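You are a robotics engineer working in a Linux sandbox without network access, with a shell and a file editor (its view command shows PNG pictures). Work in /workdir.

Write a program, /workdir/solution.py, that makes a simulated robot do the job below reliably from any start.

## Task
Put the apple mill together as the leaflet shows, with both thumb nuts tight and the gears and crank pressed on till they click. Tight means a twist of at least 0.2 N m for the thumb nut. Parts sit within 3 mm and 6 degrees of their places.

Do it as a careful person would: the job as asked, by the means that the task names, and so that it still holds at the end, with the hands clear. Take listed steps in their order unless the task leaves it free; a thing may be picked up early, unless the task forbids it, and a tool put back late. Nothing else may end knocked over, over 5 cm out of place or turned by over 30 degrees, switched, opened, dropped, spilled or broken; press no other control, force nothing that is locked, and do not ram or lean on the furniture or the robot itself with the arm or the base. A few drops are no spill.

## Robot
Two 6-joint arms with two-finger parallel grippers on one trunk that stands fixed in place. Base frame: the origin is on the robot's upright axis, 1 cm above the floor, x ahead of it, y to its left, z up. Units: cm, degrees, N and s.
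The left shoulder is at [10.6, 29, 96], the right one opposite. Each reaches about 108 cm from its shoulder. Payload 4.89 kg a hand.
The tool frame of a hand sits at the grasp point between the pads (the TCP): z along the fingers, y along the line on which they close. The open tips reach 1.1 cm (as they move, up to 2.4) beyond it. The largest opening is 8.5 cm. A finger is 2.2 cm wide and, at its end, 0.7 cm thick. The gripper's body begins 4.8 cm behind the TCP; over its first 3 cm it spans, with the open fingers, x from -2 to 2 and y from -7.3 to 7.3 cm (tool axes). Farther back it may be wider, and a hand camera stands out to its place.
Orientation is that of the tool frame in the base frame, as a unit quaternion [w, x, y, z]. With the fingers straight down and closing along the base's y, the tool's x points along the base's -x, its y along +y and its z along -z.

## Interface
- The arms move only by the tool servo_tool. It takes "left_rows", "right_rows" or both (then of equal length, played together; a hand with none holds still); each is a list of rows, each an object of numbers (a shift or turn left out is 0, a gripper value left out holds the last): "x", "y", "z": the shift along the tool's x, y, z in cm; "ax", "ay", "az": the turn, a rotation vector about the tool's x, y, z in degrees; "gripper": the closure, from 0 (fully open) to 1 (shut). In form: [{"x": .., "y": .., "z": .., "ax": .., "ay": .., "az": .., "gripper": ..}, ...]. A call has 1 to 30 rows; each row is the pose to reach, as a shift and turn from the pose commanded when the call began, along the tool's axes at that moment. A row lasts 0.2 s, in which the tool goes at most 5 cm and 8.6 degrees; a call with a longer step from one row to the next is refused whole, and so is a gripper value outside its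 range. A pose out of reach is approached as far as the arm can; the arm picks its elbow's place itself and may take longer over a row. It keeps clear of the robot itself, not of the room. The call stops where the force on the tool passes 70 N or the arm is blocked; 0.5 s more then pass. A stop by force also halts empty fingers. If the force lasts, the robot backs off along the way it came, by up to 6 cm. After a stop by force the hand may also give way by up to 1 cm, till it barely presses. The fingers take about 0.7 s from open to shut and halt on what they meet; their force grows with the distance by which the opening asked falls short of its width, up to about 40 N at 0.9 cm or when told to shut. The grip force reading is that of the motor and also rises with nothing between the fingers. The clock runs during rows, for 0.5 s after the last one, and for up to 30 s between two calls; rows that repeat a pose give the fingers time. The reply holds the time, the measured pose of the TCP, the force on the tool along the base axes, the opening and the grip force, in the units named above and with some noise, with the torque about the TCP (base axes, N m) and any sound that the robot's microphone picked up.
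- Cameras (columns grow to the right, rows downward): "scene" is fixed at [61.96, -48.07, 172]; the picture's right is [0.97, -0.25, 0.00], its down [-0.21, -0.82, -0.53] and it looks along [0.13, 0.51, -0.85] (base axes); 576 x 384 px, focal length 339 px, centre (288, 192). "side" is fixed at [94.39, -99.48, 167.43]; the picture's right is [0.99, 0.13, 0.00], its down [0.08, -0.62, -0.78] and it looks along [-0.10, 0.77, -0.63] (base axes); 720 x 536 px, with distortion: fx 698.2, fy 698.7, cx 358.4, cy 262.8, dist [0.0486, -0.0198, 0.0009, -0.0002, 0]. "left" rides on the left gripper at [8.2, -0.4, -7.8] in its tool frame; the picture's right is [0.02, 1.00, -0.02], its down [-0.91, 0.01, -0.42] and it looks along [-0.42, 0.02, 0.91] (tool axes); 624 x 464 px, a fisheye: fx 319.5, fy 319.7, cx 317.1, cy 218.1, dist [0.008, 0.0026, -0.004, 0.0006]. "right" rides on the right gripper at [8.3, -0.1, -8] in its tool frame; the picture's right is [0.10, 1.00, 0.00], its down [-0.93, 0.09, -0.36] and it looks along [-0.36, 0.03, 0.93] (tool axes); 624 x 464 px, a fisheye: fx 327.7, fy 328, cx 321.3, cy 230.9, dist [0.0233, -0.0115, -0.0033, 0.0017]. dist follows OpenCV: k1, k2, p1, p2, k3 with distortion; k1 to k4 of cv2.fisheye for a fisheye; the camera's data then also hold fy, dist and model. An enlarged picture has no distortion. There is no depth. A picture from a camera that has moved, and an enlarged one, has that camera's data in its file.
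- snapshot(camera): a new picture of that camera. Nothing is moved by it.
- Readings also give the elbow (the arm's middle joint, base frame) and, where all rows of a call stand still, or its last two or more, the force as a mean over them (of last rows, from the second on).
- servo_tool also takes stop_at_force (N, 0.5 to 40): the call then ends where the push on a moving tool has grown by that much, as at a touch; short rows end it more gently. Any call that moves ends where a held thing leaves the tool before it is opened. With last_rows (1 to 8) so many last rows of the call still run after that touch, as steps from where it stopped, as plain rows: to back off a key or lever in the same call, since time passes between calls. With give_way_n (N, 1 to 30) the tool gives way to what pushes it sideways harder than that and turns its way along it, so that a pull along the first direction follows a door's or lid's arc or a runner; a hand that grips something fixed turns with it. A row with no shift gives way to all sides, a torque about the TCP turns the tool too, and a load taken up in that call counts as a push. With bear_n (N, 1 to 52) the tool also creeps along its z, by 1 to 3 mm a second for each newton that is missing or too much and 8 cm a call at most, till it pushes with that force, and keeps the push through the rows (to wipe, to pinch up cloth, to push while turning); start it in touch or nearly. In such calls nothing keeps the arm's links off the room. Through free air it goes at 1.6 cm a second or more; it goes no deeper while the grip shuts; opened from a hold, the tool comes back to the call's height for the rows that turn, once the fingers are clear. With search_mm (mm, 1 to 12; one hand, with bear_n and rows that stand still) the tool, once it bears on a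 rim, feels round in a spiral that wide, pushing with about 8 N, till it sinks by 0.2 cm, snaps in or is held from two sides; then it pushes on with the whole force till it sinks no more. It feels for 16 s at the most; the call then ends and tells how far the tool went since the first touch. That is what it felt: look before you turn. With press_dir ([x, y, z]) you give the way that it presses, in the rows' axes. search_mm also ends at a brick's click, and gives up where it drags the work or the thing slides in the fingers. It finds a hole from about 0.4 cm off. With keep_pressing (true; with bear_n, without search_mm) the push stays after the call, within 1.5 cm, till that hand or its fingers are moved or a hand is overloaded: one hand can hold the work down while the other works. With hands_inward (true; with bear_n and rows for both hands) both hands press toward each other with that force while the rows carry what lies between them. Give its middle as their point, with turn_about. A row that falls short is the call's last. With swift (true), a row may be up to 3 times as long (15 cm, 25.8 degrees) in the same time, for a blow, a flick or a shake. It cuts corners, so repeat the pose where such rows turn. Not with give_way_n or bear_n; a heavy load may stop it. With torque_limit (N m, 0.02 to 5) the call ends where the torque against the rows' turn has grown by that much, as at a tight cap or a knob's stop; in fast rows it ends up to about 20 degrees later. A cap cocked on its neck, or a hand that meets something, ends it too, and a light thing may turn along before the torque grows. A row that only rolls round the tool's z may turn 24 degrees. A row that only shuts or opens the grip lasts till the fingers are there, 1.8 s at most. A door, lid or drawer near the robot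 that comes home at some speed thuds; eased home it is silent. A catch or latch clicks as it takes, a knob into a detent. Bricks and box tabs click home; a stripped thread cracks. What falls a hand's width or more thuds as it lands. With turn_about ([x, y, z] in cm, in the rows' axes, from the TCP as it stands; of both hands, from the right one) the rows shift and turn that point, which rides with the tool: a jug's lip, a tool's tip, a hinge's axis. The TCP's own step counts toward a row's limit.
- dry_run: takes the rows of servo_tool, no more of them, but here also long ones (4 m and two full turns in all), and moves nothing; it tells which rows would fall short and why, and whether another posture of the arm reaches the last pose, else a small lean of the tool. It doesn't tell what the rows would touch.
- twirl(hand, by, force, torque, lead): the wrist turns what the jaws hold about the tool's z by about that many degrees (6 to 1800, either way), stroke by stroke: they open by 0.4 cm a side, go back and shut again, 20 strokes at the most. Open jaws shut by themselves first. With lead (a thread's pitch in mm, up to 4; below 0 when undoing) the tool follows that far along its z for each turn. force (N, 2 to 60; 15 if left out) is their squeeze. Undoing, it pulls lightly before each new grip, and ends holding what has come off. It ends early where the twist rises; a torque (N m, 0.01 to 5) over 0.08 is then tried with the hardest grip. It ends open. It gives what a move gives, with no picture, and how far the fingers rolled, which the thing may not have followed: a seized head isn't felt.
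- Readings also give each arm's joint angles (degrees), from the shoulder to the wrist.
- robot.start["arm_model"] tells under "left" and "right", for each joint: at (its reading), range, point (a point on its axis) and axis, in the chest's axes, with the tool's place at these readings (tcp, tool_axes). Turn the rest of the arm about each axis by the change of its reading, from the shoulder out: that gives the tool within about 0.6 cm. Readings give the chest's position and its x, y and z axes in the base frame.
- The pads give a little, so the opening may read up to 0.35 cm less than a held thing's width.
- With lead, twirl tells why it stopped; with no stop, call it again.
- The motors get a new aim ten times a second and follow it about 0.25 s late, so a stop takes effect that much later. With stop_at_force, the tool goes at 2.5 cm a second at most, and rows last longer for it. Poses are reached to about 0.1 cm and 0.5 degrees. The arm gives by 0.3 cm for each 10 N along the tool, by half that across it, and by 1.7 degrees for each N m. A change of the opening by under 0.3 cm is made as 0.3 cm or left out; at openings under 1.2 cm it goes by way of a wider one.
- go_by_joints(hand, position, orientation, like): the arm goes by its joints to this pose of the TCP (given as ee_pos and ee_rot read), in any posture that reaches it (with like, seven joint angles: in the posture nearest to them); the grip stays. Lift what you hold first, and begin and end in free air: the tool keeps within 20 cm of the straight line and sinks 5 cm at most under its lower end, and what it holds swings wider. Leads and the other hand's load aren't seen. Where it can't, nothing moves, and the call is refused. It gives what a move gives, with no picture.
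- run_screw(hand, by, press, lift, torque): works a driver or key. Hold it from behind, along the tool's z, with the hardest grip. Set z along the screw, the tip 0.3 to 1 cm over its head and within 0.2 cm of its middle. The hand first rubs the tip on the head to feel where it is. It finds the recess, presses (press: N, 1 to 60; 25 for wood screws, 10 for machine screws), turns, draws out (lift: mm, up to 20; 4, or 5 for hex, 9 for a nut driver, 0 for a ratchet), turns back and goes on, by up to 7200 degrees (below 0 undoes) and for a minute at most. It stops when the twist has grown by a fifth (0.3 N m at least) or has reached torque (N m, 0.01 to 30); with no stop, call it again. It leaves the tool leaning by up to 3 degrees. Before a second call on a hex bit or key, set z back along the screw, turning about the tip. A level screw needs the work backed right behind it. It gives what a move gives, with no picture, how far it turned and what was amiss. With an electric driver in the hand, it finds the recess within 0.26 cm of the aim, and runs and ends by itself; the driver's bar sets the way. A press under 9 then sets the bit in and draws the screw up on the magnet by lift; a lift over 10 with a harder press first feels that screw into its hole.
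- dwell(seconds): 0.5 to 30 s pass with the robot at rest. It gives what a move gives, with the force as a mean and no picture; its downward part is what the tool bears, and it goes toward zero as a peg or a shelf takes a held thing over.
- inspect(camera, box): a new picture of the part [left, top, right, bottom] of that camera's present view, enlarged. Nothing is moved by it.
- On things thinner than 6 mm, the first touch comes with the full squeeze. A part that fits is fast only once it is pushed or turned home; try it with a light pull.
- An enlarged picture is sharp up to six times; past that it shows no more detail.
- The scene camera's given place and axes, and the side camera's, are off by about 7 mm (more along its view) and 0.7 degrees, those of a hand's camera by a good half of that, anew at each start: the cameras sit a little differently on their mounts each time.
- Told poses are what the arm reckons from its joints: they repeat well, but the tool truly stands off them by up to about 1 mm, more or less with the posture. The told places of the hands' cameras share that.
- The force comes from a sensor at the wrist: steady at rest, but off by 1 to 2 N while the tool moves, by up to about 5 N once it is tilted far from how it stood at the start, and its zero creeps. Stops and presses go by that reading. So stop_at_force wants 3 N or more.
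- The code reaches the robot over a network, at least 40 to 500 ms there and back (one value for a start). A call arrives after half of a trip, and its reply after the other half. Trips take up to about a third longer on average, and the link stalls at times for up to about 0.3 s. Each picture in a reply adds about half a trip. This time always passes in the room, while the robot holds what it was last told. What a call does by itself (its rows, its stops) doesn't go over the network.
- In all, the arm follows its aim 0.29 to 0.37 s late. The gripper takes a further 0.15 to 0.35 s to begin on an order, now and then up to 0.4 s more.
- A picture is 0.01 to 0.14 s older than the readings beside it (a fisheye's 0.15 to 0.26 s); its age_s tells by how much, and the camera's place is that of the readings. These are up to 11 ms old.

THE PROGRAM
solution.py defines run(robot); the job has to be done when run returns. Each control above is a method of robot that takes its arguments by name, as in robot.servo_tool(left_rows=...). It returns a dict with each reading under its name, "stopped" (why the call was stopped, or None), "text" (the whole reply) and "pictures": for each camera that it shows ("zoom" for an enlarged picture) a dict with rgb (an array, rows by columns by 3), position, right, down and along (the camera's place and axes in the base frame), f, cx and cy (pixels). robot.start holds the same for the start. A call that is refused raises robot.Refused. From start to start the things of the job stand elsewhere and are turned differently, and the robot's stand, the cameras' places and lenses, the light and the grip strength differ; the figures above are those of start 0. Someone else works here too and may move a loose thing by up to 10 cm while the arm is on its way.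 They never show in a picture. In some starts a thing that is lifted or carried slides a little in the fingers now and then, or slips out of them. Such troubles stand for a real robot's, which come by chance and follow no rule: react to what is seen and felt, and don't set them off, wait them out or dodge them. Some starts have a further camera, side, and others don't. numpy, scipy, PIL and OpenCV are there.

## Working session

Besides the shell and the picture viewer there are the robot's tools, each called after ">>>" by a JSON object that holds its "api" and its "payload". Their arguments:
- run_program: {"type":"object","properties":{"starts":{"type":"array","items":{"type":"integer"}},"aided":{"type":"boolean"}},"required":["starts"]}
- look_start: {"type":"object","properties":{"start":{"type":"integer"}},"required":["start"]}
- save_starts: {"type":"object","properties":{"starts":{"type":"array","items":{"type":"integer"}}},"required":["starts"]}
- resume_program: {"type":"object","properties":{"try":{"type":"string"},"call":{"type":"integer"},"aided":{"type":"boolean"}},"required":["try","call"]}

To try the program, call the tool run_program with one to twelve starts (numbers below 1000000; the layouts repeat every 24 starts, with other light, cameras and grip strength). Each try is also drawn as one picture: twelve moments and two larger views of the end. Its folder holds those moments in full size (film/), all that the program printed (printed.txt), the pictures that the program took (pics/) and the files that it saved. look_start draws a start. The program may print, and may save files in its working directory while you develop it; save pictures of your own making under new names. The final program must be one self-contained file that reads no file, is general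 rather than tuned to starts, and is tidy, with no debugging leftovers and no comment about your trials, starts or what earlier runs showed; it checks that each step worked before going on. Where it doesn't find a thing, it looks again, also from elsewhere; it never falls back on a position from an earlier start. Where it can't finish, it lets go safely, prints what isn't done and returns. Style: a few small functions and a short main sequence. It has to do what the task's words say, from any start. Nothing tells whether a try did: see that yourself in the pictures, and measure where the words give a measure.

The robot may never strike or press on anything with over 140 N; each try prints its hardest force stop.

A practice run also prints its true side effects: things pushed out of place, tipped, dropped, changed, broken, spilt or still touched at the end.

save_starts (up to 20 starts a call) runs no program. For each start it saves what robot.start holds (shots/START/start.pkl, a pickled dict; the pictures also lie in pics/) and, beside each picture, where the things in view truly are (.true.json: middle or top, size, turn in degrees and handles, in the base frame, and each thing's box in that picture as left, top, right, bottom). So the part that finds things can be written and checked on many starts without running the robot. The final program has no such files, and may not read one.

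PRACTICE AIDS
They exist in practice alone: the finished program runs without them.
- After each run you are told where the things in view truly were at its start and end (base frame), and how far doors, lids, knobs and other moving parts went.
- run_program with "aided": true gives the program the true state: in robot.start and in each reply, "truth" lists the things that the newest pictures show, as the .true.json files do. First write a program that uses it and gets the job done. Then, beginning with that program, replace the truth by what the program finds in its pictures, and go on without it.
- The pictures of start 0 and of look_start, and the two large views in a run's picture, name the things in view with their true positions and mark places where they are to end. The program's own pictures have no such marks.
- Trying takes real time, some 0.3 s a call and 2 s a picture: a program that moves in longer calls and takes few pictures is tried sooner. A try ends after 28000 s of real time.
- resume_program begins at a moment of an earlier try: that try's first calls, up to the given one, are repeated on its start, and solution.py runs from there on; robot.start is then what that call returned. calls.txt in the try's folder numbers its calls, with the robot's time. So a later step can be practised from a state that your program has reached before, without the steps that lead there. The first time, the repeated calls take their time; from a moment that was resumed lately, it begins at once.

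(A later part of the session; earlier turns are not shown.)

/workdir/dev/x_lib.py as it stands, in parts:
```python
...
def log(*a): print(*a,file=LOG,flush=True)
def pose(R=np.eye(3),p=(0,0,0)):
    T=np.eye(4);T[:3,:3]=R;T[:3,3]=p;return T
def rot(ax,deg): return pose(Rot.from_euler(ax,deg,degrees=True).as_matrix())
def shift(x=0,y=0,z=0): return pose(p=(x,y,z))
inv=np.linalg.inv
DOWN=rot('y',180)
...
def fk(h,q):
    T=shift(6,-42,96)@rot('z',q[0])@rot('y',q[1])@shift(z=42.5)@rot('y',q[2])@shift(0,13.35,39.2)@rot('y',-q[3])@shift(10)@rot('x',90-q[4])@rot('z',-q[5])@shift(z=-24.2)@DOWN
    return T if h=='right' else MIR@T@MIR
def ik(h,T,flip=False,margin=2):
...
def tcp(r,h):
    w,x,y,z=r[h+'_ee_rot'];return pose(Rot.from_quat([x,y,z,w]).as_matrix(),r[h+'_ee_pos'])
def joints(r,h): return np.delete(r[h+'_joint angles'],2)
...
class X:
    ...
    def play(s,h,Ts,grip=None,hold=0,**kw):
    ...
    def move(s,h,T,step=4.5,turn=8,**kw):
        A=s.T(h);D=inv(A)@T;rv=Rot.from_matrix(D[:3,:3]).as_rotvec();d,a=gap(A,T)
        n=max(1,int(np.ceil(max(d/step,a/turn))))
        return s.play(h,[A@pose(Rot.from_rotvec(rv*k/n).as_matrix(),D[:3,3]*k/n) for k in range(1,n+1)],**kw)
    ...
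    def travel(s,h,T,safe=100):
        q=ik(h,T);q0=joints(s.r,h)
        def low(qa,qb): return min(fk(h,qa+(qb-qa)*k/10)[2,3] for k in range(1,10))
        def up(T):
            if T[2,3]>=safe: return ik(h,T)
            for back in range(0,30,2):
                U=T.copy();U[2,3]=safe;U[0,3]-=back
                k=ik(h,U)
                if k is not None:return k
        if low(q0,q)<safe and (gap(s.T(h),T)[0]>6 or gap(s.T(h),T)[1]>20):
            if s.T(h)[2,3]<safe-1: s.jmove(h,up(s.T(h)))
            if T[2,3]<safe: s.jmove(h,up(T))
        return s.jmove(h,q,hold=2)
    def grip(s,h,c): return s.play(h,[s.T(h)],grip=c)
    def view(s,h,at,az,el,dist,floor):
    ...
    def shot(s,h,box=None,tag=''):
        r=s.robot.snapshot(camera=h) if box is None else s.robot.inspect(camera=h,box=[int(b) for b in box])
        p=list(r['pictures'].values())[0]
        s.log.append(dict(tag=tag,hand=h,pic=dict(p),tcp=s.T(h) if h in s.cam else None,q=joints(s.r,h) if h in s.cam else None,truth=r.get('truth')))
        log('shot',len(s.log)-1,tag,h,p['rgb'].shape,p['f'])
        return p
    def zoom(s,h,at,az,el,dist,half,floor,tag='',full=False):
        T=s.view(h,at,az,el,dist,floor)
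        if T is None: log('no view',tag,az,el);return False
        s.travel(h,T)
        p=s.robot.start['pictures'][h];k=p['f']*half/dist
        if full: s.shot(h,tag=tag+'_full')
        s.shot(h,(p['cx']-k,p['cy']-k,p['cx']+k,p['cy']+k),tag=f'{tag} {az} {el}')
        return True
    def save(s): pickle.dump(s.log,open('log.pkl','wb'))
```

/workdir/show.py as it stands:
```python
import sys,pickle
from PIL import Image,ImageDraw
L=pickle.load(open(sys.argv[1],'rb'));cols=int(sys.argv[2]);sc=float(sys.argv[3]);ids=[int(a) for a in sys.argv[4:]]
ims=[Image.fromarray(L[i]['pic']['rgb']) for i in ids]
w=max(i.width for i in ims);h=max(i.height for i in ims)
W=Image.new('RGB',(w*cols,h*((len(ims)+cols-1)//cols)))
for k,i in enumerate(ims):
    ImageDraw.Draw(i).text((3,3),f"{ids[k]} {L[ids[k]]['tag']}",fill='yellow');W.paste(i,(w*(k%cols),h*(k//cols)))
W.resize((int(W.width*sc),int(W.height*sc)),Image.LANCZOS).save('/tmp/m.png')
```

View /tmp/m1.png

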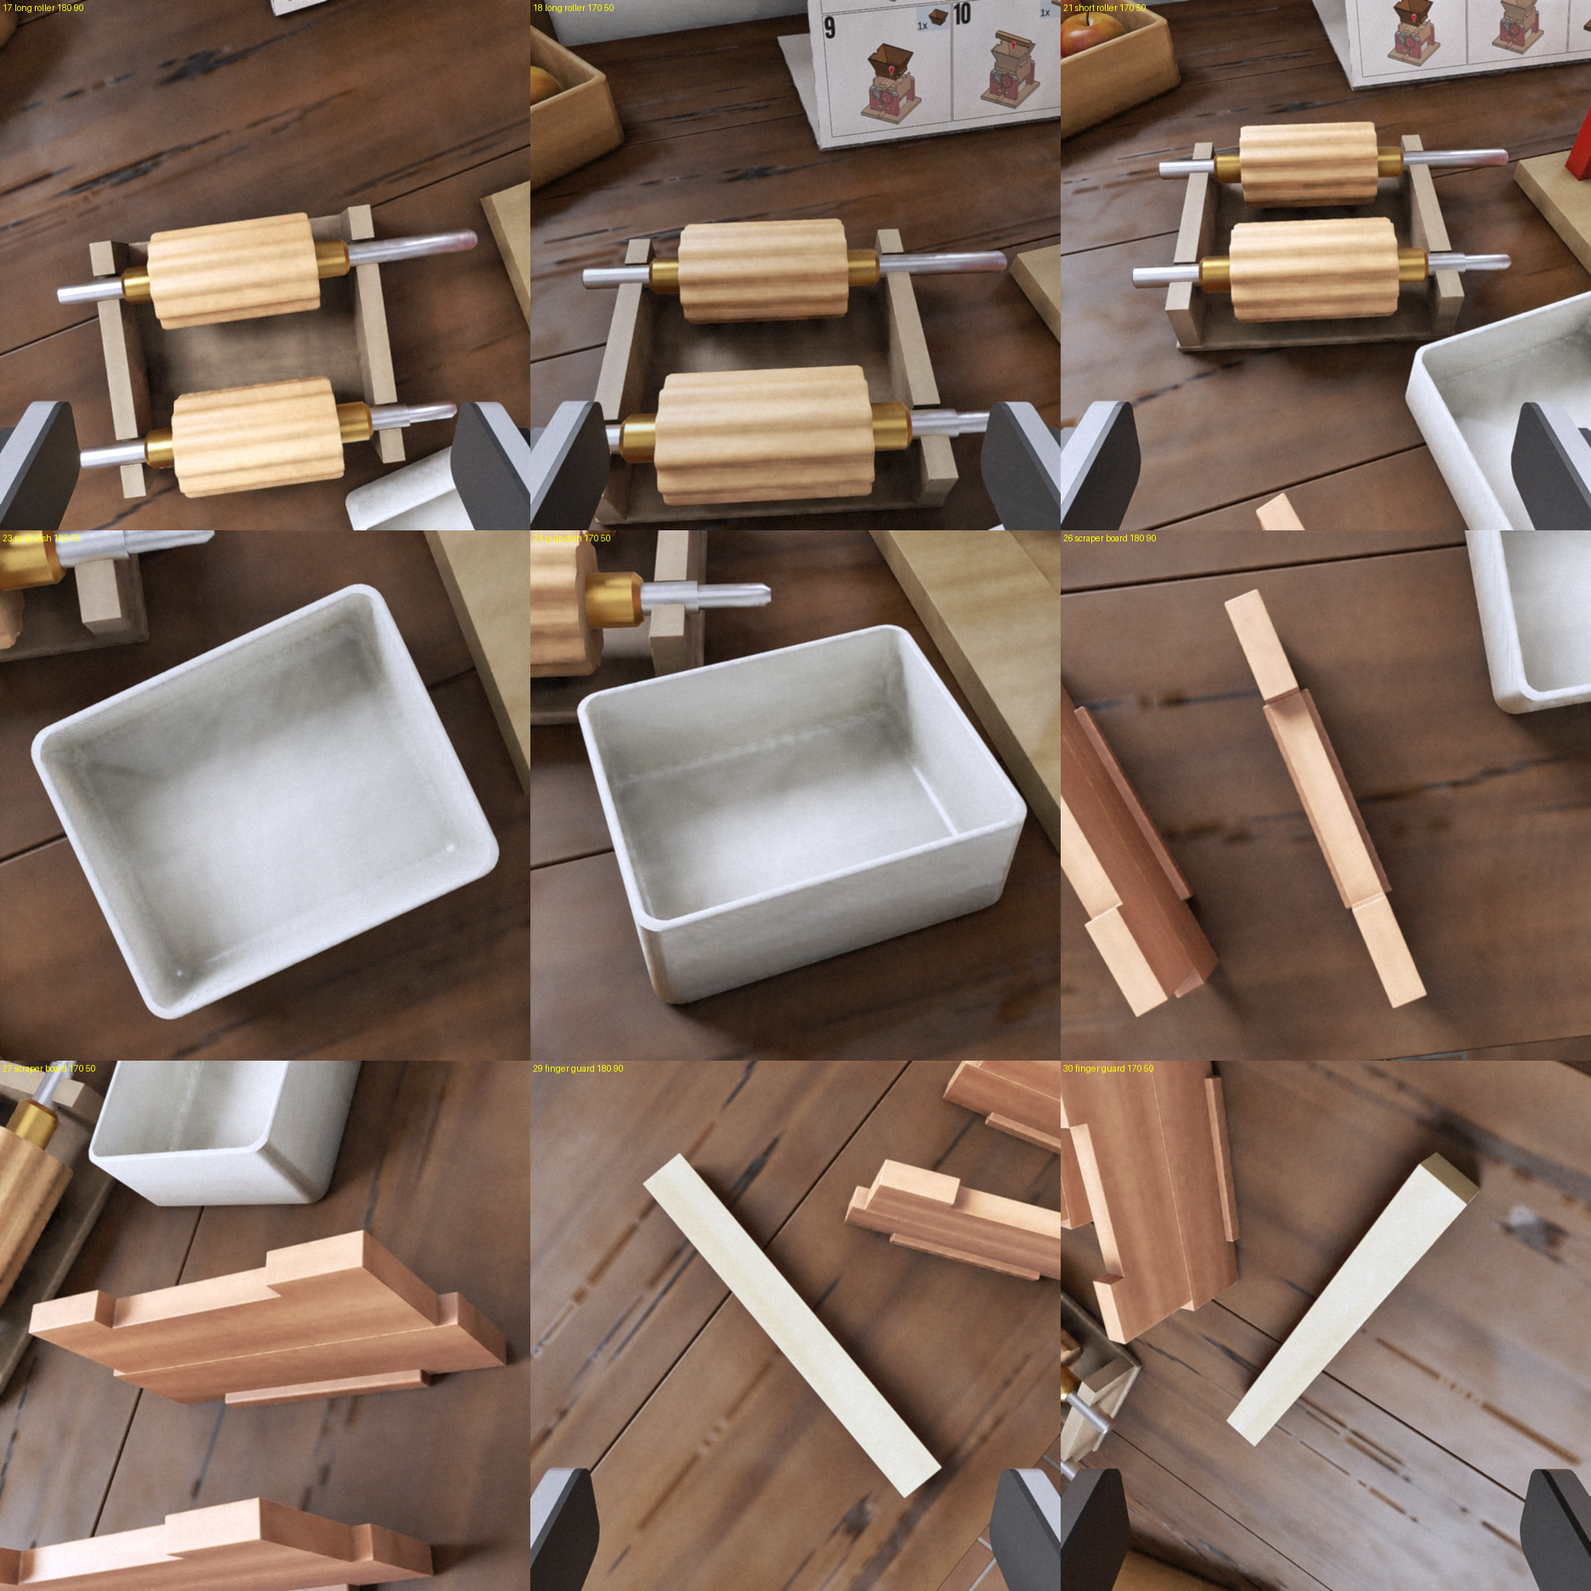

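View /tmp/m.png

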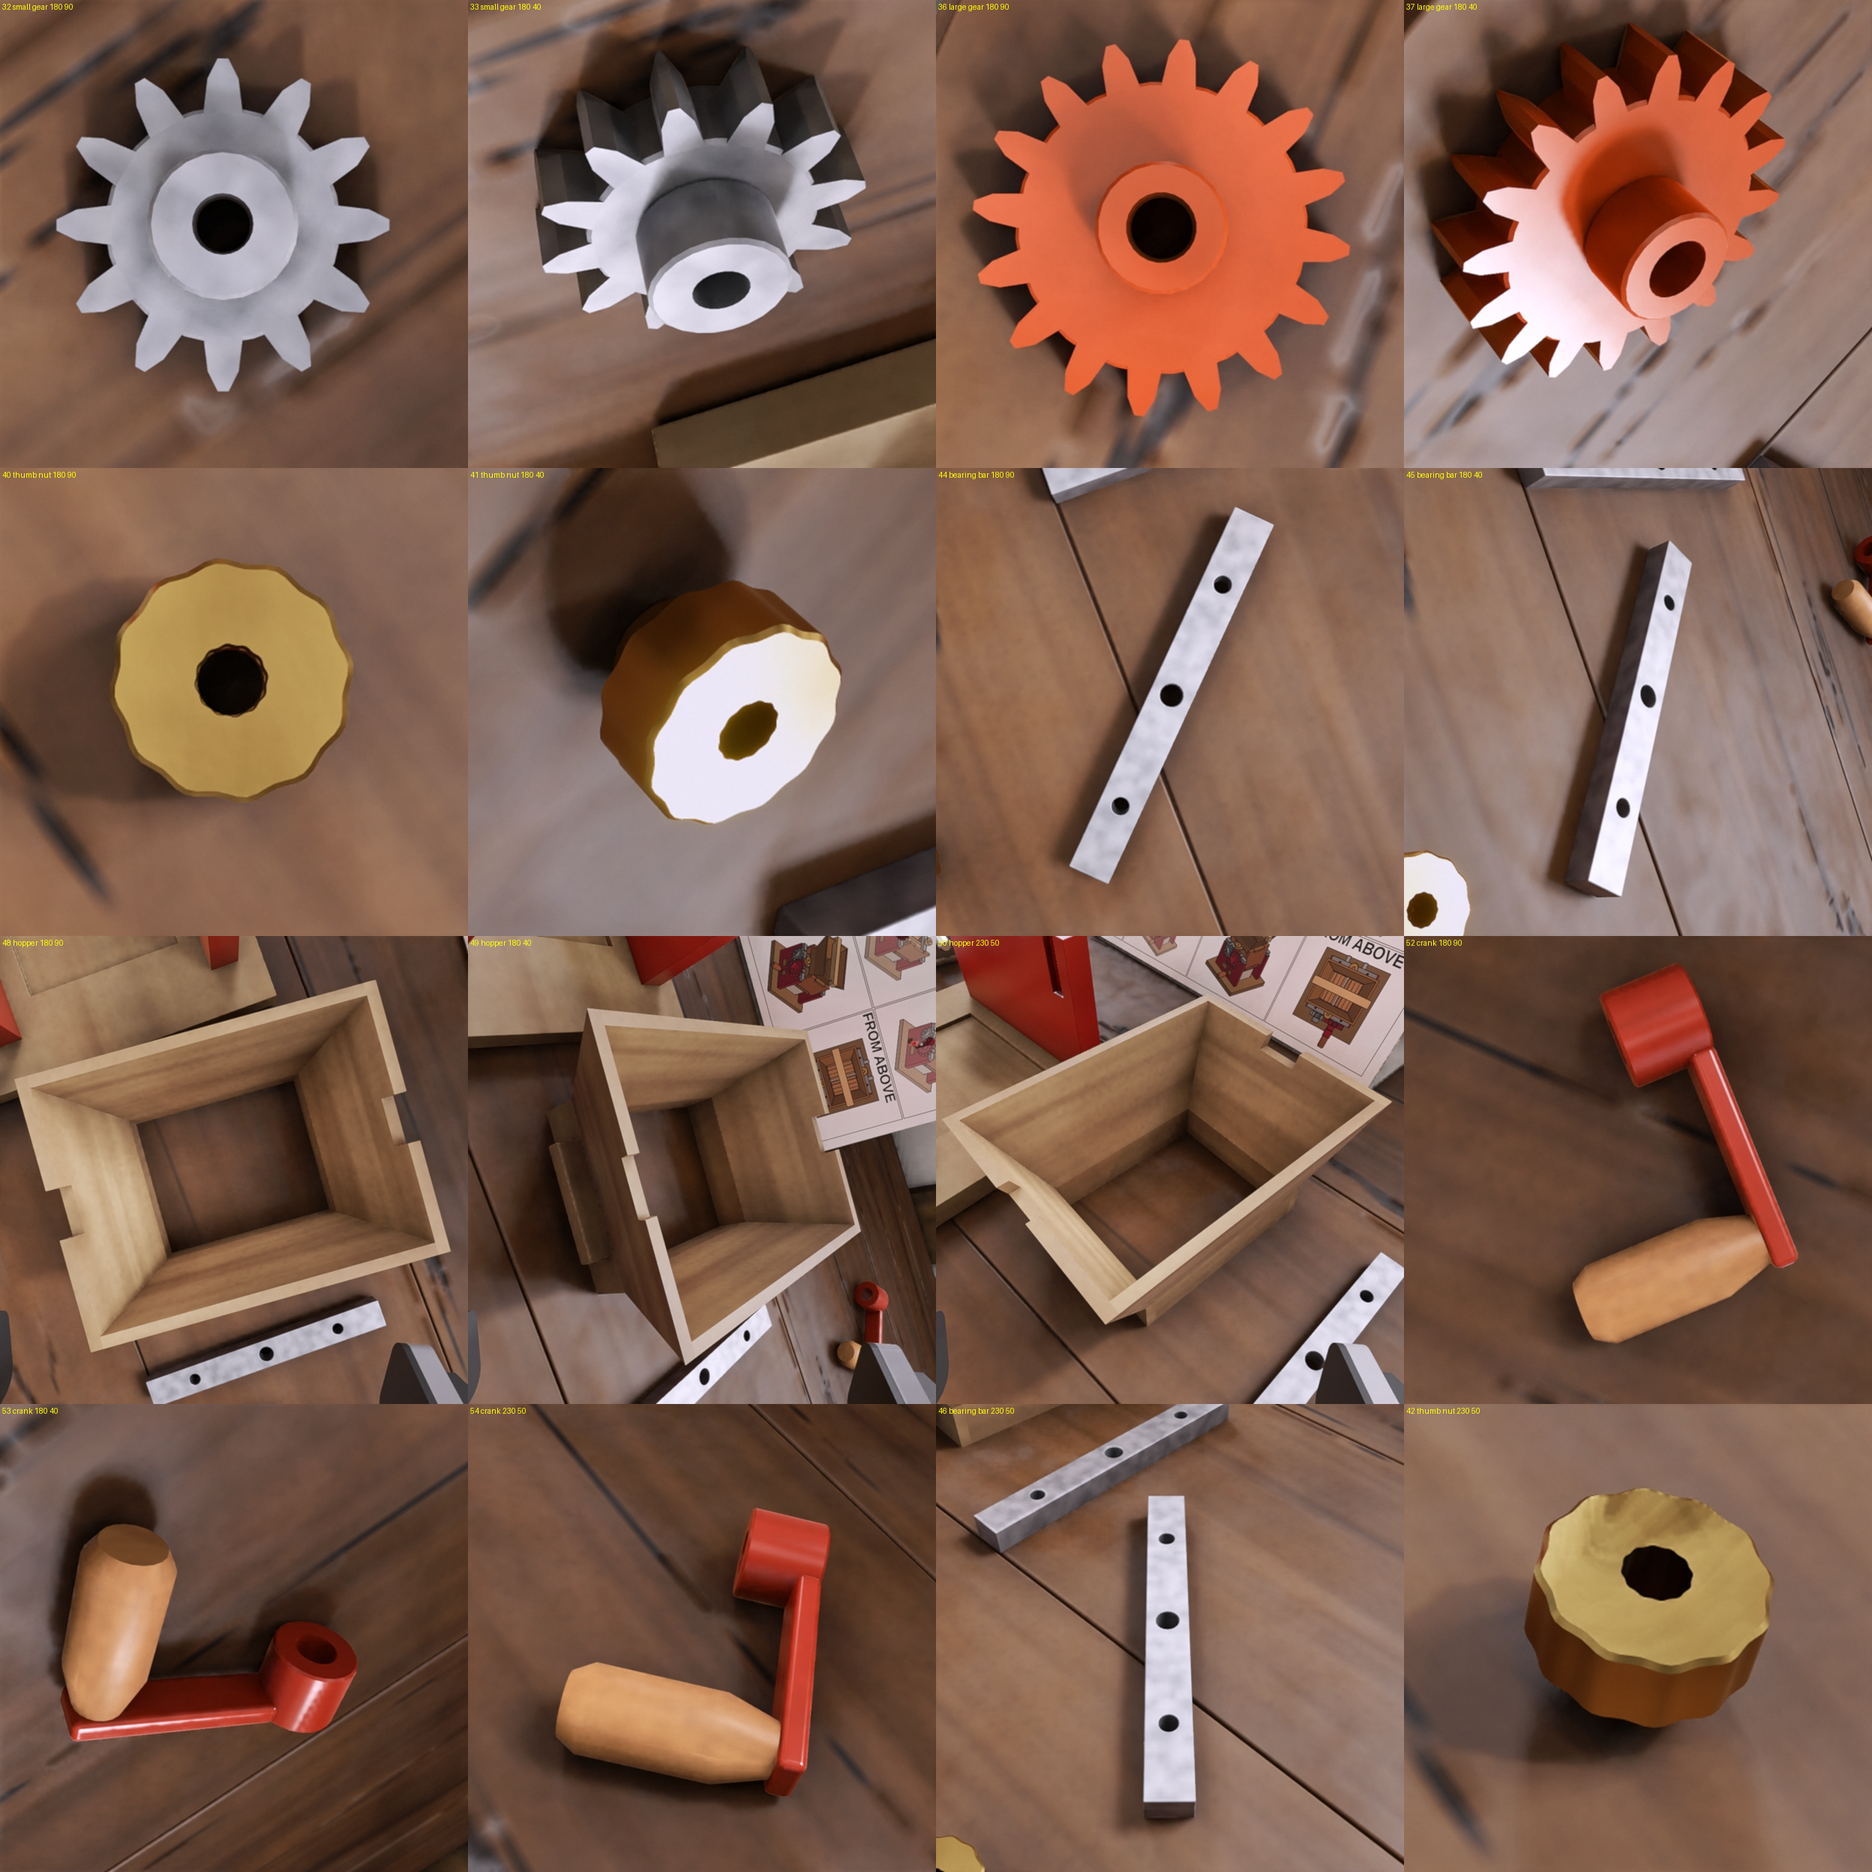

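```bash
cd /workdir; cat dev/x_lib.py > solution.py; cat >> solution.py <<'E'
def run(robot):
    x=X(robot)
    tr={}
    for t in robot.start['truth']: tr.setdefault(t['name'],[]).append(t)
    h='left';F=pose(p=tr['mill frame'][0]['centre'])@rot('z',tr['mill frame'][0]['yaw']);yaw=tr['mill frame'][0]['yaw']
    P=lambda *p:(F@np.r_[p,1])[:3]
    x.zoom(h,(90.2,29.5,77),180,85,20,5,80,'long tip')
    x.zoom(h,(90.2,29.5,77),200,45,20,5,82,'long tip')
    x.zoom(h,(81.3,32,77),180,85,18,4,80,'short tip')
    x.zoom(h,(81.3,32,77),220,50,18,4,82,'short tip')
    x.zoom(h,(63.9,40.7,77.4),-68,25,26,8,76,'board')
    x.zoom(h,(63.9,40.7,77.4),202,20,26,7,70,'board')
    x.zoom(h,(67,57.9,74),120,25,30,11,75,'guard')
    x.zoom(h,(67,57.9,74),180,15,30,6,70,'guard')
    x.zoom(h,(61.9,21.4,74),180,8,20,3,66,'nut')
    x.travel(h,tcp(robot.start,h))
    h='right'
    x.zoom(h,(88.5,-8.5,77),-90,20,30,11,77,'hopper')
    x.zoom(h,(88.5,-8.5,77),190,15,36,9,74,'hopper')
    x.zoom(h,(66.5,-18.3,74.4),180,8,20,4.5,66,'gear')
    x.zoom(h,(64.6,1.3,74.4),180,8,20,4,66,'gear')
    T=x.view(h,(109,4,88),185,30,30,92);x.travel(h,T);x.shot(h,tag='leaflet')
    for b in[(200,110,320,230),(320,110,440,230),(200,230,320,350),(320,230,440,350)]: x.shot(h,b,tag='leaflet')
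    x.travel(h,tcp(robot.start,h))
    h='left'
    G=F@shift(-3.2,-5.2,3)@rot('z',0)@DOWN
    if ik(h,G) is None: G=G@rot('z',180)
    x.travel(h,shift(z=8)@G);x.grip(h,0.55);x.move(h,G,stop_at_force=10);x.grip(h,1)
    for k in range(1,7): x.move(h,shift(x=-0.3*k)@G,hold=3)
    x.move(h,shift(x=-1.2)@G,hold=3)
    for k in range(1,7): x.move(h,shift(x=-1.2,z=0.3*k)@G,hold=3)
    x.move(h,shift(x=-1.2)@G,hold=3)
    x.move(h,shift(x=-1.2,y=-0.0)@F@rot('z',0)@inv(F)@G,hold=3)
    x.grip(h,0.5);x.move(h,shift(z=10)@x.T(h))
    x.save()
E
```

```text
(no output)
```

>>> {"api": "run_program", "payload": {"starts": [0], "aided": true}}

```text
start 0: the program crashed; ended at 37 s after 20 calls; force stops 0; side effects: none; picture: runs/006_start0/film.png
truly, at the start (base frame, cm): mill frame middle [82.0, 11.0, 80.1], turned -84.0 degrees; pulp dish middle [72.5, 29.6, 75.3], turned 100.0 degrees; long roller middle [91.0, 36.8, 77.0], turned -7.0 degrees; short roller middle [82.2, 39.0, 77.0], turned -7.0 degrees; scraper board middle [63.9, 40.7, 77.4], turned -68.0 degrees; bearing bar middle [87.6, -20.6, 73.6], turned 5.0 degrees; scraper board middle [63.4, 48.4, 77.4], turned -61.0 degrees; bearing bar middle [82.4, -30.9, 73.6], turned -130.0 degrees; hopper middle [88.5, -8.5, 77.3], turned -179.0 degrees; finger guard middle [67.0, 57.9, 74.1], turned 174.0 degrees; large gear middle [66.5, -18.3, 74.4], turned 68.0 degrees; small gear middle [64.6, 1.3, 74.4], turned 30.0 degrees; crank middle [109.3, -26.4, 74.2], turned -127.0 degrees; thumb nut middle [61.9, 21.4, 74.0], turned -86.0 degrees; thumb nut middle [70.4, -34.7, 74.0], turned 68.0 degrees; roller rest middle [86.9, 39.0, 75.1], turned -7.0 degrees
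truly, at the end (base frame, cm): mill frame middle [82.0, 11.0, 80.1], turned -84.0 degrees; pulp dish middle [72.5, 29.6, 75.3], turned 100.0 degrees; long roller middle [91.0, 36.8, 77.0], turned -7.0 degrees; short roller middle [82.2, 39.0, 77.0], turned -7.0 degrees; scraper board middle [63.9, 40.7, 77.4], turned -68.0 degrees; bearing bar middle [87.6, -20.6, 73.6], turned 5.0 degrees; scraper board middle [63.4, 48.4, 77.4], turned -61.0 degrees; bearing bar middle [82.4, -30.9, 73.6], turned -130.0 degrees; hopper middle [88.5, -8.5, 77.3], turned -179.0 degrees; finger guard middle [67.0, 57.9, 74.1], turned 174.0 degrees; large gear middle [66.5, -18.3, 74.4], turned 68.0 degrees; small gear middle [64.6, 1.3, 74.4], turned 30.0 degrees; crank middle [109.3, -26.4, 74.2], turned -127.0 degrees; thumb nut middle [61.9, 21.4, 74.0], turned -86.0 degrees; thumb nut middle [70.4, -34.7, 74.0], turned 68.0 degrees; roller rest middle [86.9, 39.0, 75.1], turned -7.0 degrees
solution.py:20: RuntimeWarning: invalid value encountered in arcsin
  q1=np.degrees(np.arctan2(W[1],W[0])-np.arcsin(13.35/r))
solution.py:26: RuntimeWarning: invalid value encountered in sqrt
  a=np.sqrt(r*r-13.35**2)-10*np.cos(np.radians(th));b=W[2]+10*np.sin(np.radians(th))
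Traceback (most recent call last):
  File "solution.py", line 130, in run
    x.zoom(h,(63.9,40.7,77.4),202,20,26,7,70,'board')
    ~~~~~~^^^^^^^^^^^^^^^^^^^^^^^^^^^^^^^^^^^^^^^^^^^
  File "solution.py", line 113, in zoom
    s.travel(h,T)
    ~~~~~~~~^^^^^
  File "solution.py", line 89, in travel
    if T[2,3]<safe: s.jmove(h,up(T))
                    ~~~~~~~^^^^^^^^^
  File "solution.py", line 72, in jmove
    Ts=[fk(h,q0+(q-q0)*k/n) for k in range(n+1)]
                 ~^~~
TypeError: unsupported operand type(s) for -: 'NoneType' and 'float'
```

```bash
cd /workdir; d=$(ls -d runs/* | tail -1); grep -v '^move' $d/log.txt | cut -c1-200 | paste -sd'|' ; grep '^move' $d/log.txt | tail -21 | cut -c1-200
```

```text
shot 0 long tip 180 85 left (624, 624, 3) 1203.0|shot 1 long tip 200 45 left (624, 624, 3) 1203.0|shot 2 short tip 180 85 left (624, 624, 3) 1358.6|shot 3 short tip 220 50 left (624, 624, 3) 1358.6|shot 4 board -68 25 left (624, 624, 3) 948.8
move left 13 at [ 89.24  33.61 100.01] err [ 0.    0.02 -0.01] [ 0.01  0.21 -0.03] F [-0.2, 0.3, -0.2] M [-0.09, -0.01, 0.01] w 8.53 0.1 None 2.2
move left 6 at [89.3  33.61 86.49] err [-0.01 -0.04  0.01] [-0.13 -0.19  0.21] F [0.0, 0.4, 0.5] M [-0.07, 0.03, 0.01] w 8.53 0.0 None 1.3
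move left 4 at [ 89.3   33.66 100.02] err [-0.04 -0.   -0.04] [-0.   -0.16  0.01] F [-0.1, 0.1, -0.8] M [-0.1, 0.0, 0.01] w 8.53 0.1 None 1.2
move left 8 at [ 85.39  30.01 100.06] err [ 0.05 -0.02 -0.08] [ 0.11 -0.09 -0.12] F [0.5, 1.4, -0.1] M [-0.18, 0.07, -0.15] w 8.53 0.2 None 1.6
move left 6 at [85.47 30.06 86.15] err [0.   0.02 0.08] [ 0.21 -0.05 -0.14] F [-0.3, 0.8, -0.2] M [-0.11, -0.04, -0.1] w 8.53 0.0 None 1.2
move left 4 at [ 85.51  30.04 100.  ] err [-0.01 -0.04  0.02] [ 0. -0. -0.] F [0.1, 1.0, -0.5] M [-0.13, -0.01, -0.14] w 8.53 0.1 None 1.1
move left 8 at [ 80.58  36.09 100.09] err [ 0.05 -0.06 -0.07] [-0.14 -0.13 -0.13] F [0.0, 0.3, -0.4] M [-0.1, 0.03, 0.0] w 8.53 0.0 None 1.5
move left 6 at [80.47 36.08 84.44] err [-0.    0.07  0.06] [-0.17  0.04  0.02] F [0.4, 0.5, -0.4] M [-0.11, 0.09, -0.02] w 8.53 0.1 None 1.3
move left 4 at [80.45 36.13 99.97] err [-0.06  0.02  0.  ] [ 0.08 -0.08  0.02] F [0.0, 0.5, -0.5] M [-0.12, 0.02, -0.02] w 8.53 0.1 None 1.2
move left 8 at [ 79.12  31.71 100.09] err [-0.   -0.   -0.09] [ 0.27  0.18 -0.15] F [0.4, 1.7, 0.4] M [-0.2, 0.06, -0.11] w 8.53 0.1 None 1.6
move left 6 at [79.16 31.74 85.25] err [-0.01  0.01  0.06] [-0.14 -0.27 -0.06] F [0.4, 1.4, 0.4] M [-0.18, 0.06, -0.09] w 8.53 0.0 None 1.5
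move left 4 at [79.18 31.77 99.98] err [-0.03  0.01  0.03] [0. 0. 0.] F [0.3, 1.3, -0.2] M [-0.17, 0.02, -0.11] w 8.53 0.0 None 1.1
move left 11 at [ 68.47  29.27 100.09] err [-0.09 -0.07 -0.04] [ 0.28 -0.07  0.27] F [0.6, -0.8, 0.4] M [0.07, 0.01, 0.01] w 8.53 0.1 None 1.8
move left 5 at [68.34 29.14 87.68] err [ 0.03  0.1  -0.01] [-0.24  0.04 -0.15] F [0.1, -0.8, 1.0] M [0.02, -0.06, -0.03] w 8.53 0.0 None 1.3
move left 3 at [68.3  29.15 99.99] err [-0.01  0.03  0.02] [0.18 0.05 0.03] F [0.2, -0.5, 0.2] M [0.07, -0.01, -0.01] w 8.53 0.1 None 1.0
```

```bash
cd /workdir; python3 - <<'E'
s=open('dev/x_lib.py').read()
old=s[s.index("            for back in range(0,30,2):"):s.index("        if low(q0,q)<safe")]
new="""            U=T.copy();U[2,3]=safe;k=ik(h,U)
            if k is not None:return k
            k=ik(h,T,margin=0)
            while fk(h,k)[2,3]<safe:k[1]-=2
            return k
"""
s2=s.replace(old,new)
open('dev/x_lib.py','w').write(s2)
t=open('solution.py').read().replace(s,s2);open('solution.py','w').write(t)
E
```

```text
(no output)
```

>>> {"api": "run_program", "payload": {"starts": [0], "aided": true}}

```text
start 0: the program ran to its end; ended at 171 s after 83 calls; force stops 0; side effects: none; picture: runs/007_start0/film.png
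truly, at the start (base frame, cm): mill frame middle [82.0, 11.0, 80.1], turned -84.0 degrees; pulp dish middle [72.5, 29.6, 75.3], turned 100.0 degrees; long roller middle [91.0, 36.8, 77.0], turned -7.0 degrees; short roller middle [82.2, 39.0, 77.0], turned -7.0 degrees; scraper board middle [63.9, 40.7, 77.4], turned -68.0 degrees; bearing bar middle [87.6, -20.6, 73.6], turned 5.0 degrees; scraper board middle [63.4, 48.4, 77.4], turned -61.0 degrees; bearing bar middle [82.4, -30.9, 73.6], turned -130.0 degrees; hopper middle [88.5, -8.5, 77.3], turned -179.0 degrees; finger guard middle [67.0, 57.9, 74.1], turned 174.0 degrees; large gear middle [66.5, -18.3, 74.4], turned 68.0 degrees; small gear middle [64.6, 1.3, 74.4], turned 30.0 degrees; crank middle [109.3, -26.4, 74.2], turned -127.0 degrees; thumb nut middle [61.9, 21.4, 74.0], turned -86.0 degrees; thumb nut middle [70.4, -34.7, 74.0], turned 68.0 degrees; roller rest middle [86.9, 39.0, 75.1], turned -7.0 degrees
truly, at the end (base frame, cm): mill frame middle [81.4, 11.1, 80.1], turned -84.0 degrees; pulp dish middle [72.5, 29.6, 75.3], turned 100.0 degrees; long roller middle [91.0, 36.8, 77.0], turned -7.0 degrees; short roller middle [82.2, 39.0, 77.0], turned -7.0 degrees; scraper board middle [63.9, 40.7, 77.4], turned -68.0 degrees; bearing bar middle [87.6, -20.6, 73.6], turned 5.0 degrees; scraper board middle [63.4, 48.4, 77.4], turned -61.0 degrees; bearing bar middle [82.4, -30.9, 73.6], turned -130.0 degrees; hopper middle [88.5, -8.5, 77.3], turned -179.0 degrees; finger guard middle [67.0, 57.9, 74.1], turned 174.0 degrees; large gear middle [66.5, -18.3, 74.4], turned 68.0 degrees; small gear middle [64.6, 1.3, 74.4], turned 30.0 degrees; crank middle [109.3, -26.4, 74.2], turned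 -127.0 degrees; thumb nut middle [61.9, 21.4, 74.0], turned -86.0 degrees; thumb nut middle [70.4, -34.7, 74.0], turned 68.0 degrees; roller rest middle [86.9, 39.0, 75.1], turned -7.0 degrees
```

```bash
cd /workdir; d=$(ls -d runs/* | tail -1); grep -v '^move' $d/log.txt | cut -c1-200 | paste -sd'|' ; grep '^move' $d/log.txt | tail -21 | cut -c1-200
```

```text
shot 0 long tip 180 85 left (624, 624, 3) 1203.0|shot 1 long tip 200 45 left (624, 624, 3) 1203.0|shot 2 short tip 180 85 left (624, 624, 3) 1358.6|shot 3 short tip 220 50 left (624, 624, 3) 1358.6|shot 4 board -68 25 left (624, 624, 3) 948.8|    left hand out of reach, approached as far as the arm can: row 26 (row 26: the arm would meet the robot's body; short by 0.8 cm and 3.0 degrees)|    left hand out of reach, approached as far as the arm can: row 1 (row 1: the arm would meet the robot's body; short by 1.9 cm and 7.0 degrees)|    left hand out of reach, approached as far as the arm can: row 1 (row 1: the arm would meet the robot's body; short by 2.7 cm and 7.0 degrees)|shot 5 board 202 20 left (624, 624, 3) 1104.1|shot 6 guard 120 25 left (624, 624, 3) 772.5|shot 7 guard 180 15 left (624, 624, 3) 1516.5|shot 8 nut 180 8 left (624, 624, 3) 2044.9|shot 9 hopper -90 20 right (624, 624, 3) 776.4|shot 10 hopper 190 15 right (624, 624, 3) 1197.8|shot 11 gear 180 8 right (624, 624, 3) 1337.8|shot 12 gear 180 8 right (624, 624, 3) 1521.5|shot 13 leaflet right (464, 624, 3) 327.7|shot 14 leaflet right (624, 624, 3) 1555.3|shot 15 leaflet right (624, 624, 3) 1560.5|shot 16 leaflet right (624, 624, 3) 1557.1|shot 17 leaflet right (624, 624, 3) 1562.3
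move left 5 at [76.5  13.59 91.19] err [-0.05  0.   -0.09] [-0.16 -0.01 -0.  ] F [-0.4, 0.3, 0.0] M [-0.05, -0.06, 0.01] w 8.53 0.1 None 1.2
move left 1 at [76.49 13.57 91.21] err [-0.02 -0.01 -0.02] [-0.08 -0.09 -0.  ] F [-0.1, 0.3, 0.1] M [-0.05, 0.0, 0.01] w 3.85 0.0 None 1.2
move left 2 at [76.44 13.58 83.04] err [-0.05 -0.06  0.06] [ 0.32  0.02 -0.  ] F [-0.3, 0.5, 0.0] M [-0.08, -0.05, 0.01] w 3.85 0.0 None 2.2
move left 1 at [76.08 13.57 83.05] err [ 0.03 -0.36 -0.01] [0.24 0.09 0.41] F [-11.5, -0.5, 2.8] M [-0.15, 0.32, -0.12] w 1.8 39.6 None 1.5
move left 4 at [76.09 13.58 83.05] err [-0.05 -0.11  0.05] [0.49 0.03 0.41] F [-11.8, -3.2, 2.7] M [0.09, 0.39, -0.21] w 1.8 40.0 None 2.0
move left 4 at [76.08 13.59 83.05] err [-0.07  0.18  0.05] [ 0.26 -0.23  0.32] F [-9.2, -3.9, -0.1] M [0.15, 0.01, -0.42] w 1.8 39.6 None 1.9
move left 4 at [76.   13.63 83.06] err [-0.05  0.4   0.04] [-0.62 -0.52  0.09] F [5.1, -4.9, -2.9] M [-0.18, 0.34, -0.41] w 1.8 39.3 None 2.1
move left 4 at [75.33 13.79 83.05] err [0.15 0.05 0.05] [-0.51  0.46 -0.89] F [5.4, -1.6, -4.2] M [-0.07, 0.05, 0.01] w 1.8 39.8 None 2.2
move left 4 at [74.99 13.78 83.07] err [0.14 0.01 0.03] [-0.18  0.32 -0.89] F [6.5, 1.6, -5.6] M [-0.11, -0.19, 0.23] w 1.8 40.3 None 2.4
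move left 4 at [74.7  13.73 83.07] err [0.09 0.02 0.03] [ 0.01 -0.16 -0.49] F [4.5, 4.0, -4.1] M [-0.02, -0.16, 0.66] w 1.8 40.1 None 2.1
move left 4 at [74.93 13.66 83.1 ] err [ 0.06 -0.36  0.  ] [0.48 0.19 0.16] F [-5.7, 6.3, -1.7] M [0.3, -0.04, 0.59] w 1.8 40.8 None 2.1
move left 4 at [75.31 13.53 83.21] err [-0.11  0.    0.19] [ 0.57 -0.05  0.73] F [-5.4, 4.3, -7.1] M [-0.06, 0.11, 0.2] w 1.8 39.7 None 2.1
move left 4 at [75.46 13.5  83.68] err [-0.16  0.15  0.02] [0.95 0.54 0.49] F [-0.8, 0.1, -14.3] M [0.1, 0.87, -0.14] w 1.8 40.1 None 2.3
move left 4 at [75.3  13.68 83.93] err [0.04 0.01 0.07] [ 0.16  0.01 -0.16] F [-0.1, 0.3, -15.2] M [0.32, 0.98, 0.0] w 1.8 39.6 None 2.6
move left 4 at [75.25 13.68 84.76] err [ 0.05 -0.04 -0.46] [-1.42 -0.72 -0.16] F [-0.1, 0.1, -15.3] M [0.35, 1.0, 0.0] w 1.8 40.0 None 3.5
move left 4 at [75.36 13.6  84.65] err [-0.05  0.06 -0.05] [-0.41  0.06  0.32] F [-0.3, 0.5, -15.3] M [0.3, 0.96, 0.0] w 1.8 39.9 None 2.3
move left 4 at [75.31 13.66 84.82] err [0.02 0.02 0.08] [ 0.01 -0.16 -0.16] F [-0.4, 0.6, -15.6] M [0.27, 0.93, 0.01] w 1.8 39.4 None 2.2
move left 4 at [75.27 13.6  83.2 ] err [-0.04 -0.03 -0.1 ] [-0.31 -0.34 -0.16] F [-1.2, 0.8, -13.3] M [0.19, 0.68, 0.04] w 1.8 39.9 None 2.3
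move left 4 at [75.29 13.68 83.15] err [ 0.04  0.   -0.05] [-0.47 -0.35  0.09] F [-1.1, 1.2, -11.3] M [0.09, 0.36, 0.13] w 1.8 39.9 None 2.4
move left 1 at [75.29 13.67 83.05] err [-0.01 -0.    0.1 ] [ 0.78  0.69 -0.08] F [-0.6, 0.8, -0.1] M [-0.13, -0.09, 0.02] w 4.28 0.0 None 1.7
move left 3 at [75.23 13.68 93.08] err [ 0.02 -0.06 -0.03] [-0.09  0.08 -0.  ] F [-0.4, 0.7, -0.5] M [-0.11, -0.07, 0.01] w 4.28 0.1 None 0.9
```

```bash
cd /workdir; python3 show.py runs/007_start0/log.pkl 4 0.75 0 1 2 3 4 6 7 8 9 10 11 12 14 15 16 17
```

```text
(no output)
```

View /tmp/m.png

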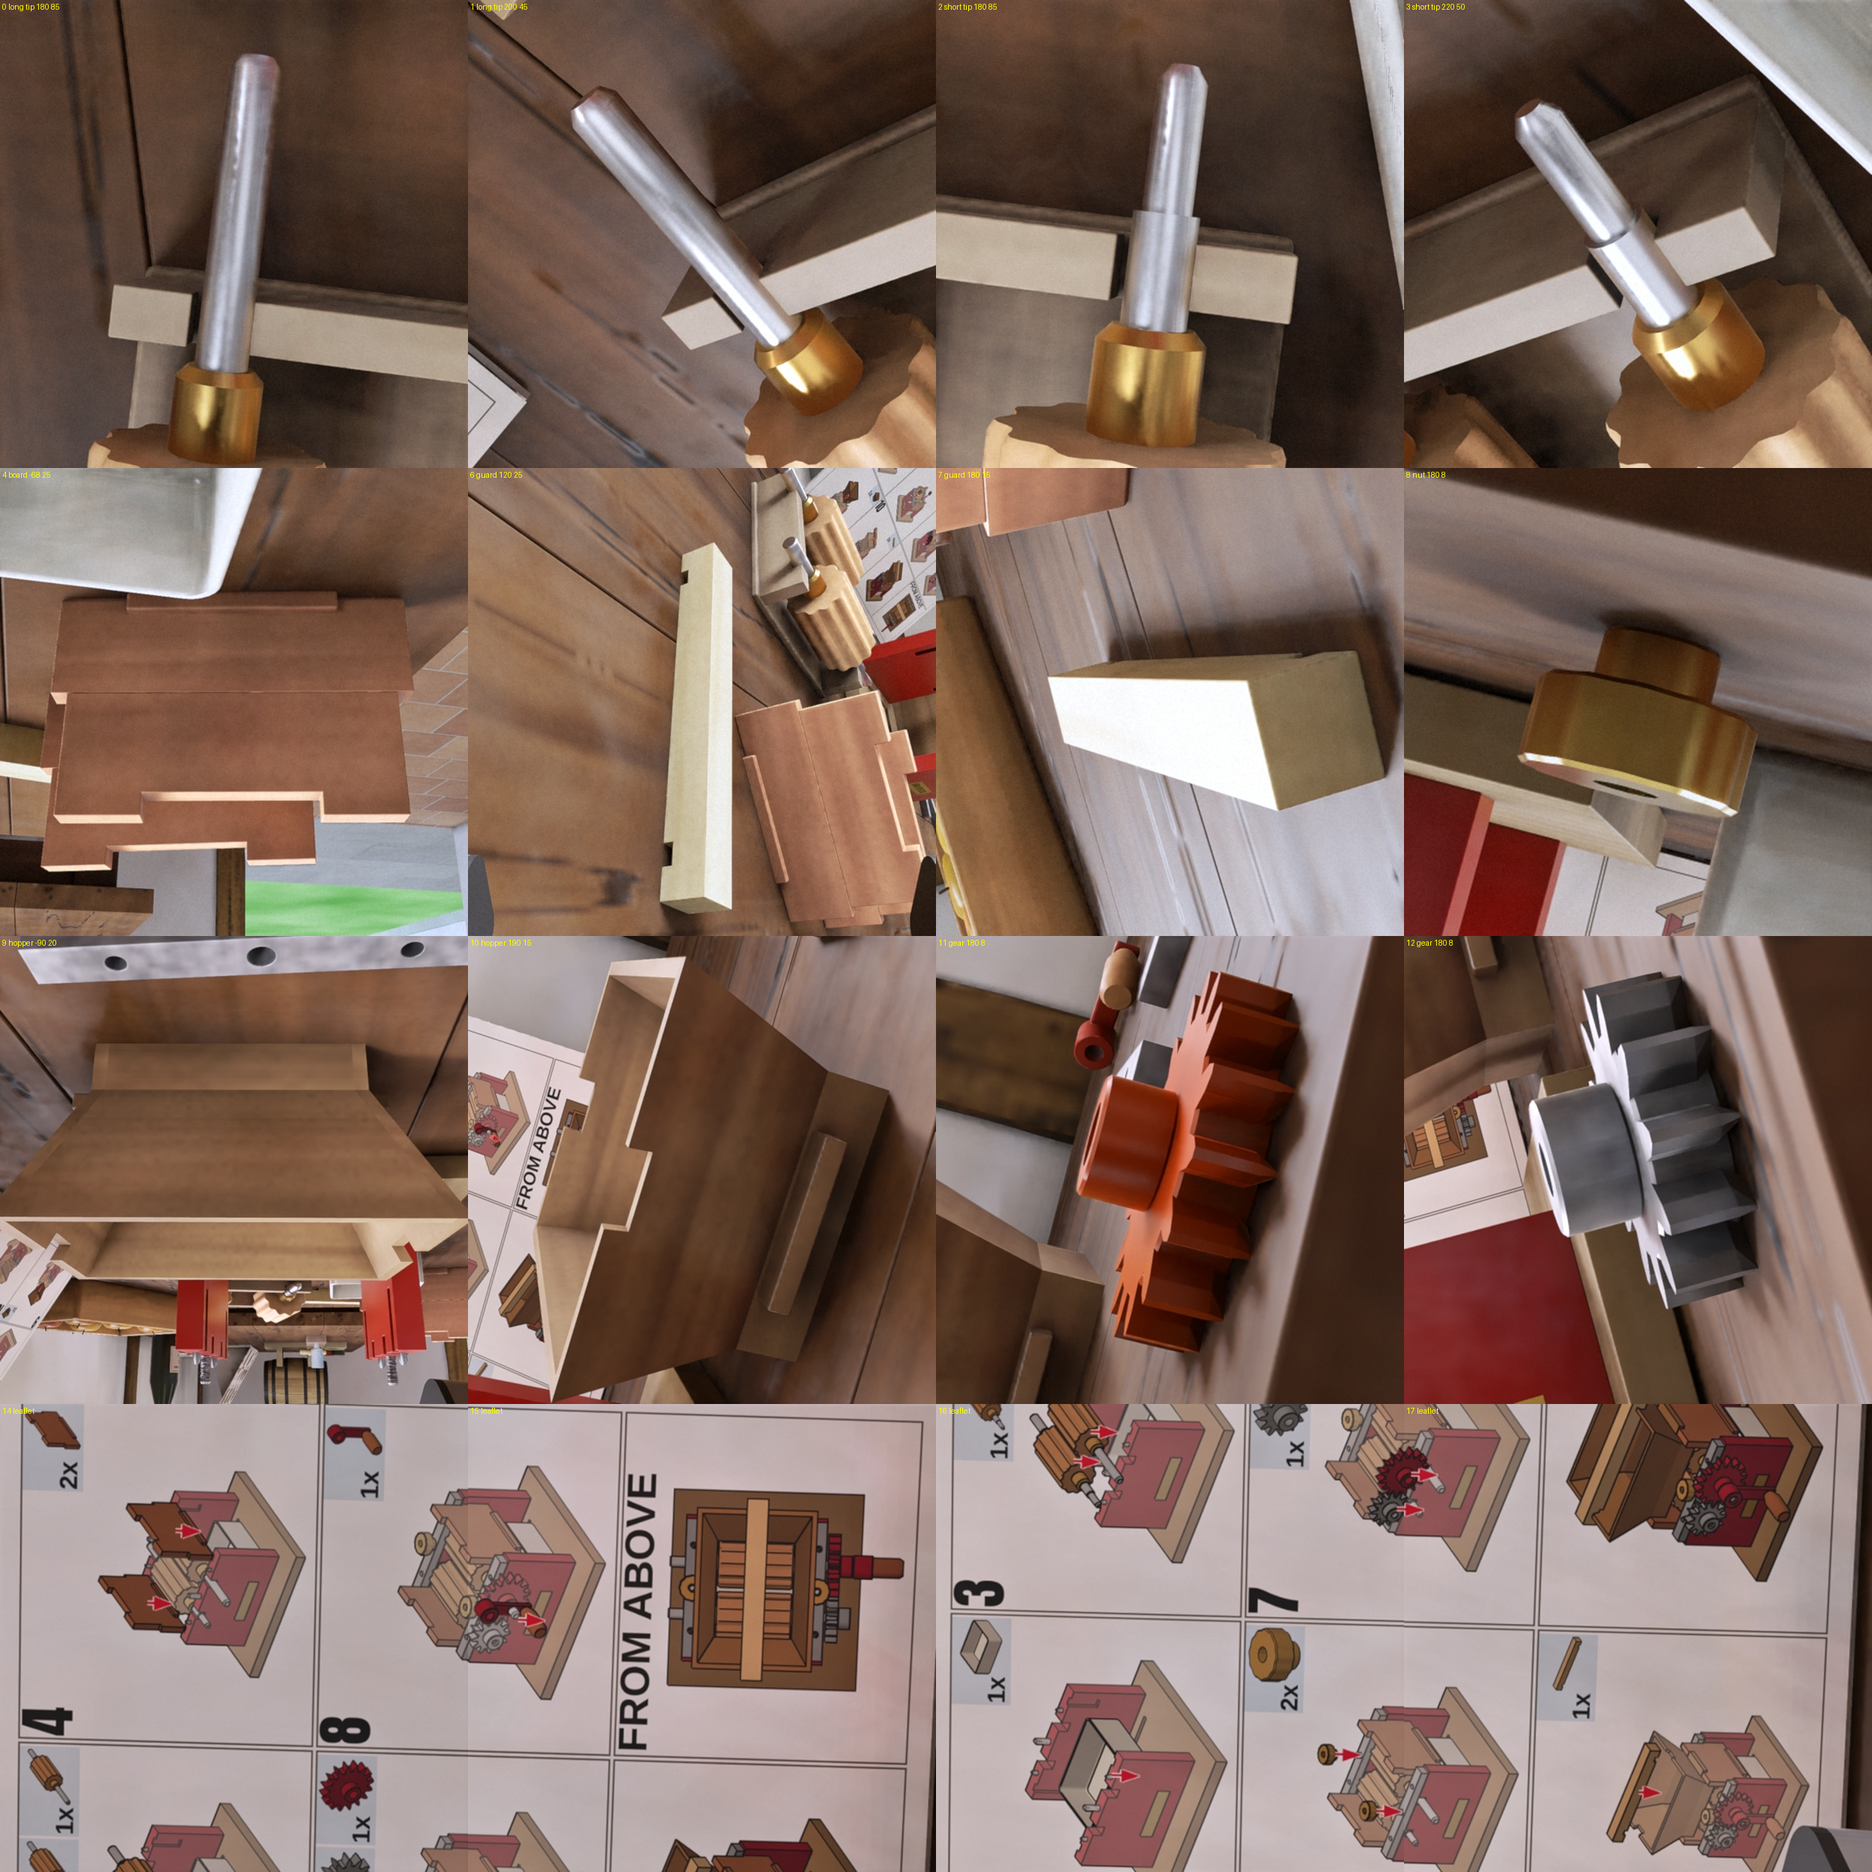

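```bash
cd /workdir; cat dev/x_lib.py > solution.py; cat >> solution.py <<'E'
def run(robot):
    x=X(robot)
    tr={}
    for t in robot.start['truth']: tr.setdefault(t['name'],[]).append(t)
    F=pose(p=tr['mill frame'][0]['centre'])@rot('z',tr['mill frame'][0]['yaw'])
    at=(62,22,112)
    def other(tag):
        x.log[-1].update(other=x.T('left'),width=x.r['left_gripper_width'],qo=joints(x.r,'left'))
    for a,cs in((90,(0,0.5,1)),(0,(0.8,)),(-90,(0.8,))):
        x.travel('left',shift(62,22,104)@rot('z',a)@DOWN)
        for c in cs:
            x.grip('left',c);x.play('left',[x.T('left')],hold=3)
            x.zoom('right',at,-90,0,48,14,90,f'g{a} {c}');other('')
            x.shot('left',tag=f'own {c}');other('')
    x.shot('right',tag='full');other('')
    x.travel('right',tcp(robot.start,'right'))
    h='left'
    G=F@shift(0,-5.25,2.6)@rot('z',0)@DOWN
    G=F@shift(-2.0,-5.25,4.6)@DOWN
    if ik(h,G) is None: G=G@rot('z',180)
    x.grip(h,0.55);x.travel(h,shift(z=8)@G);x.move(h,G,stop_at_force=10);x.grip(h,1)
    x.move(h,shift(z=12)@G,step=1.5)
    x.shot('scene',(230,90,400,240),tag='lifted')
    x.move(h,shift(z=12)@F@rot('z',90)@inv(F)@G,step=1.5,turn=4)
    x.move(h,shift(z=-0.3)@F@rot('z',90)@inv(F)@G,step=1,stop_at_force=18)
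    x.grip(h,0.5);x.move(h,shift(z=10)@x.T(h))
    x.save()
E
```

```text
(no output)
```

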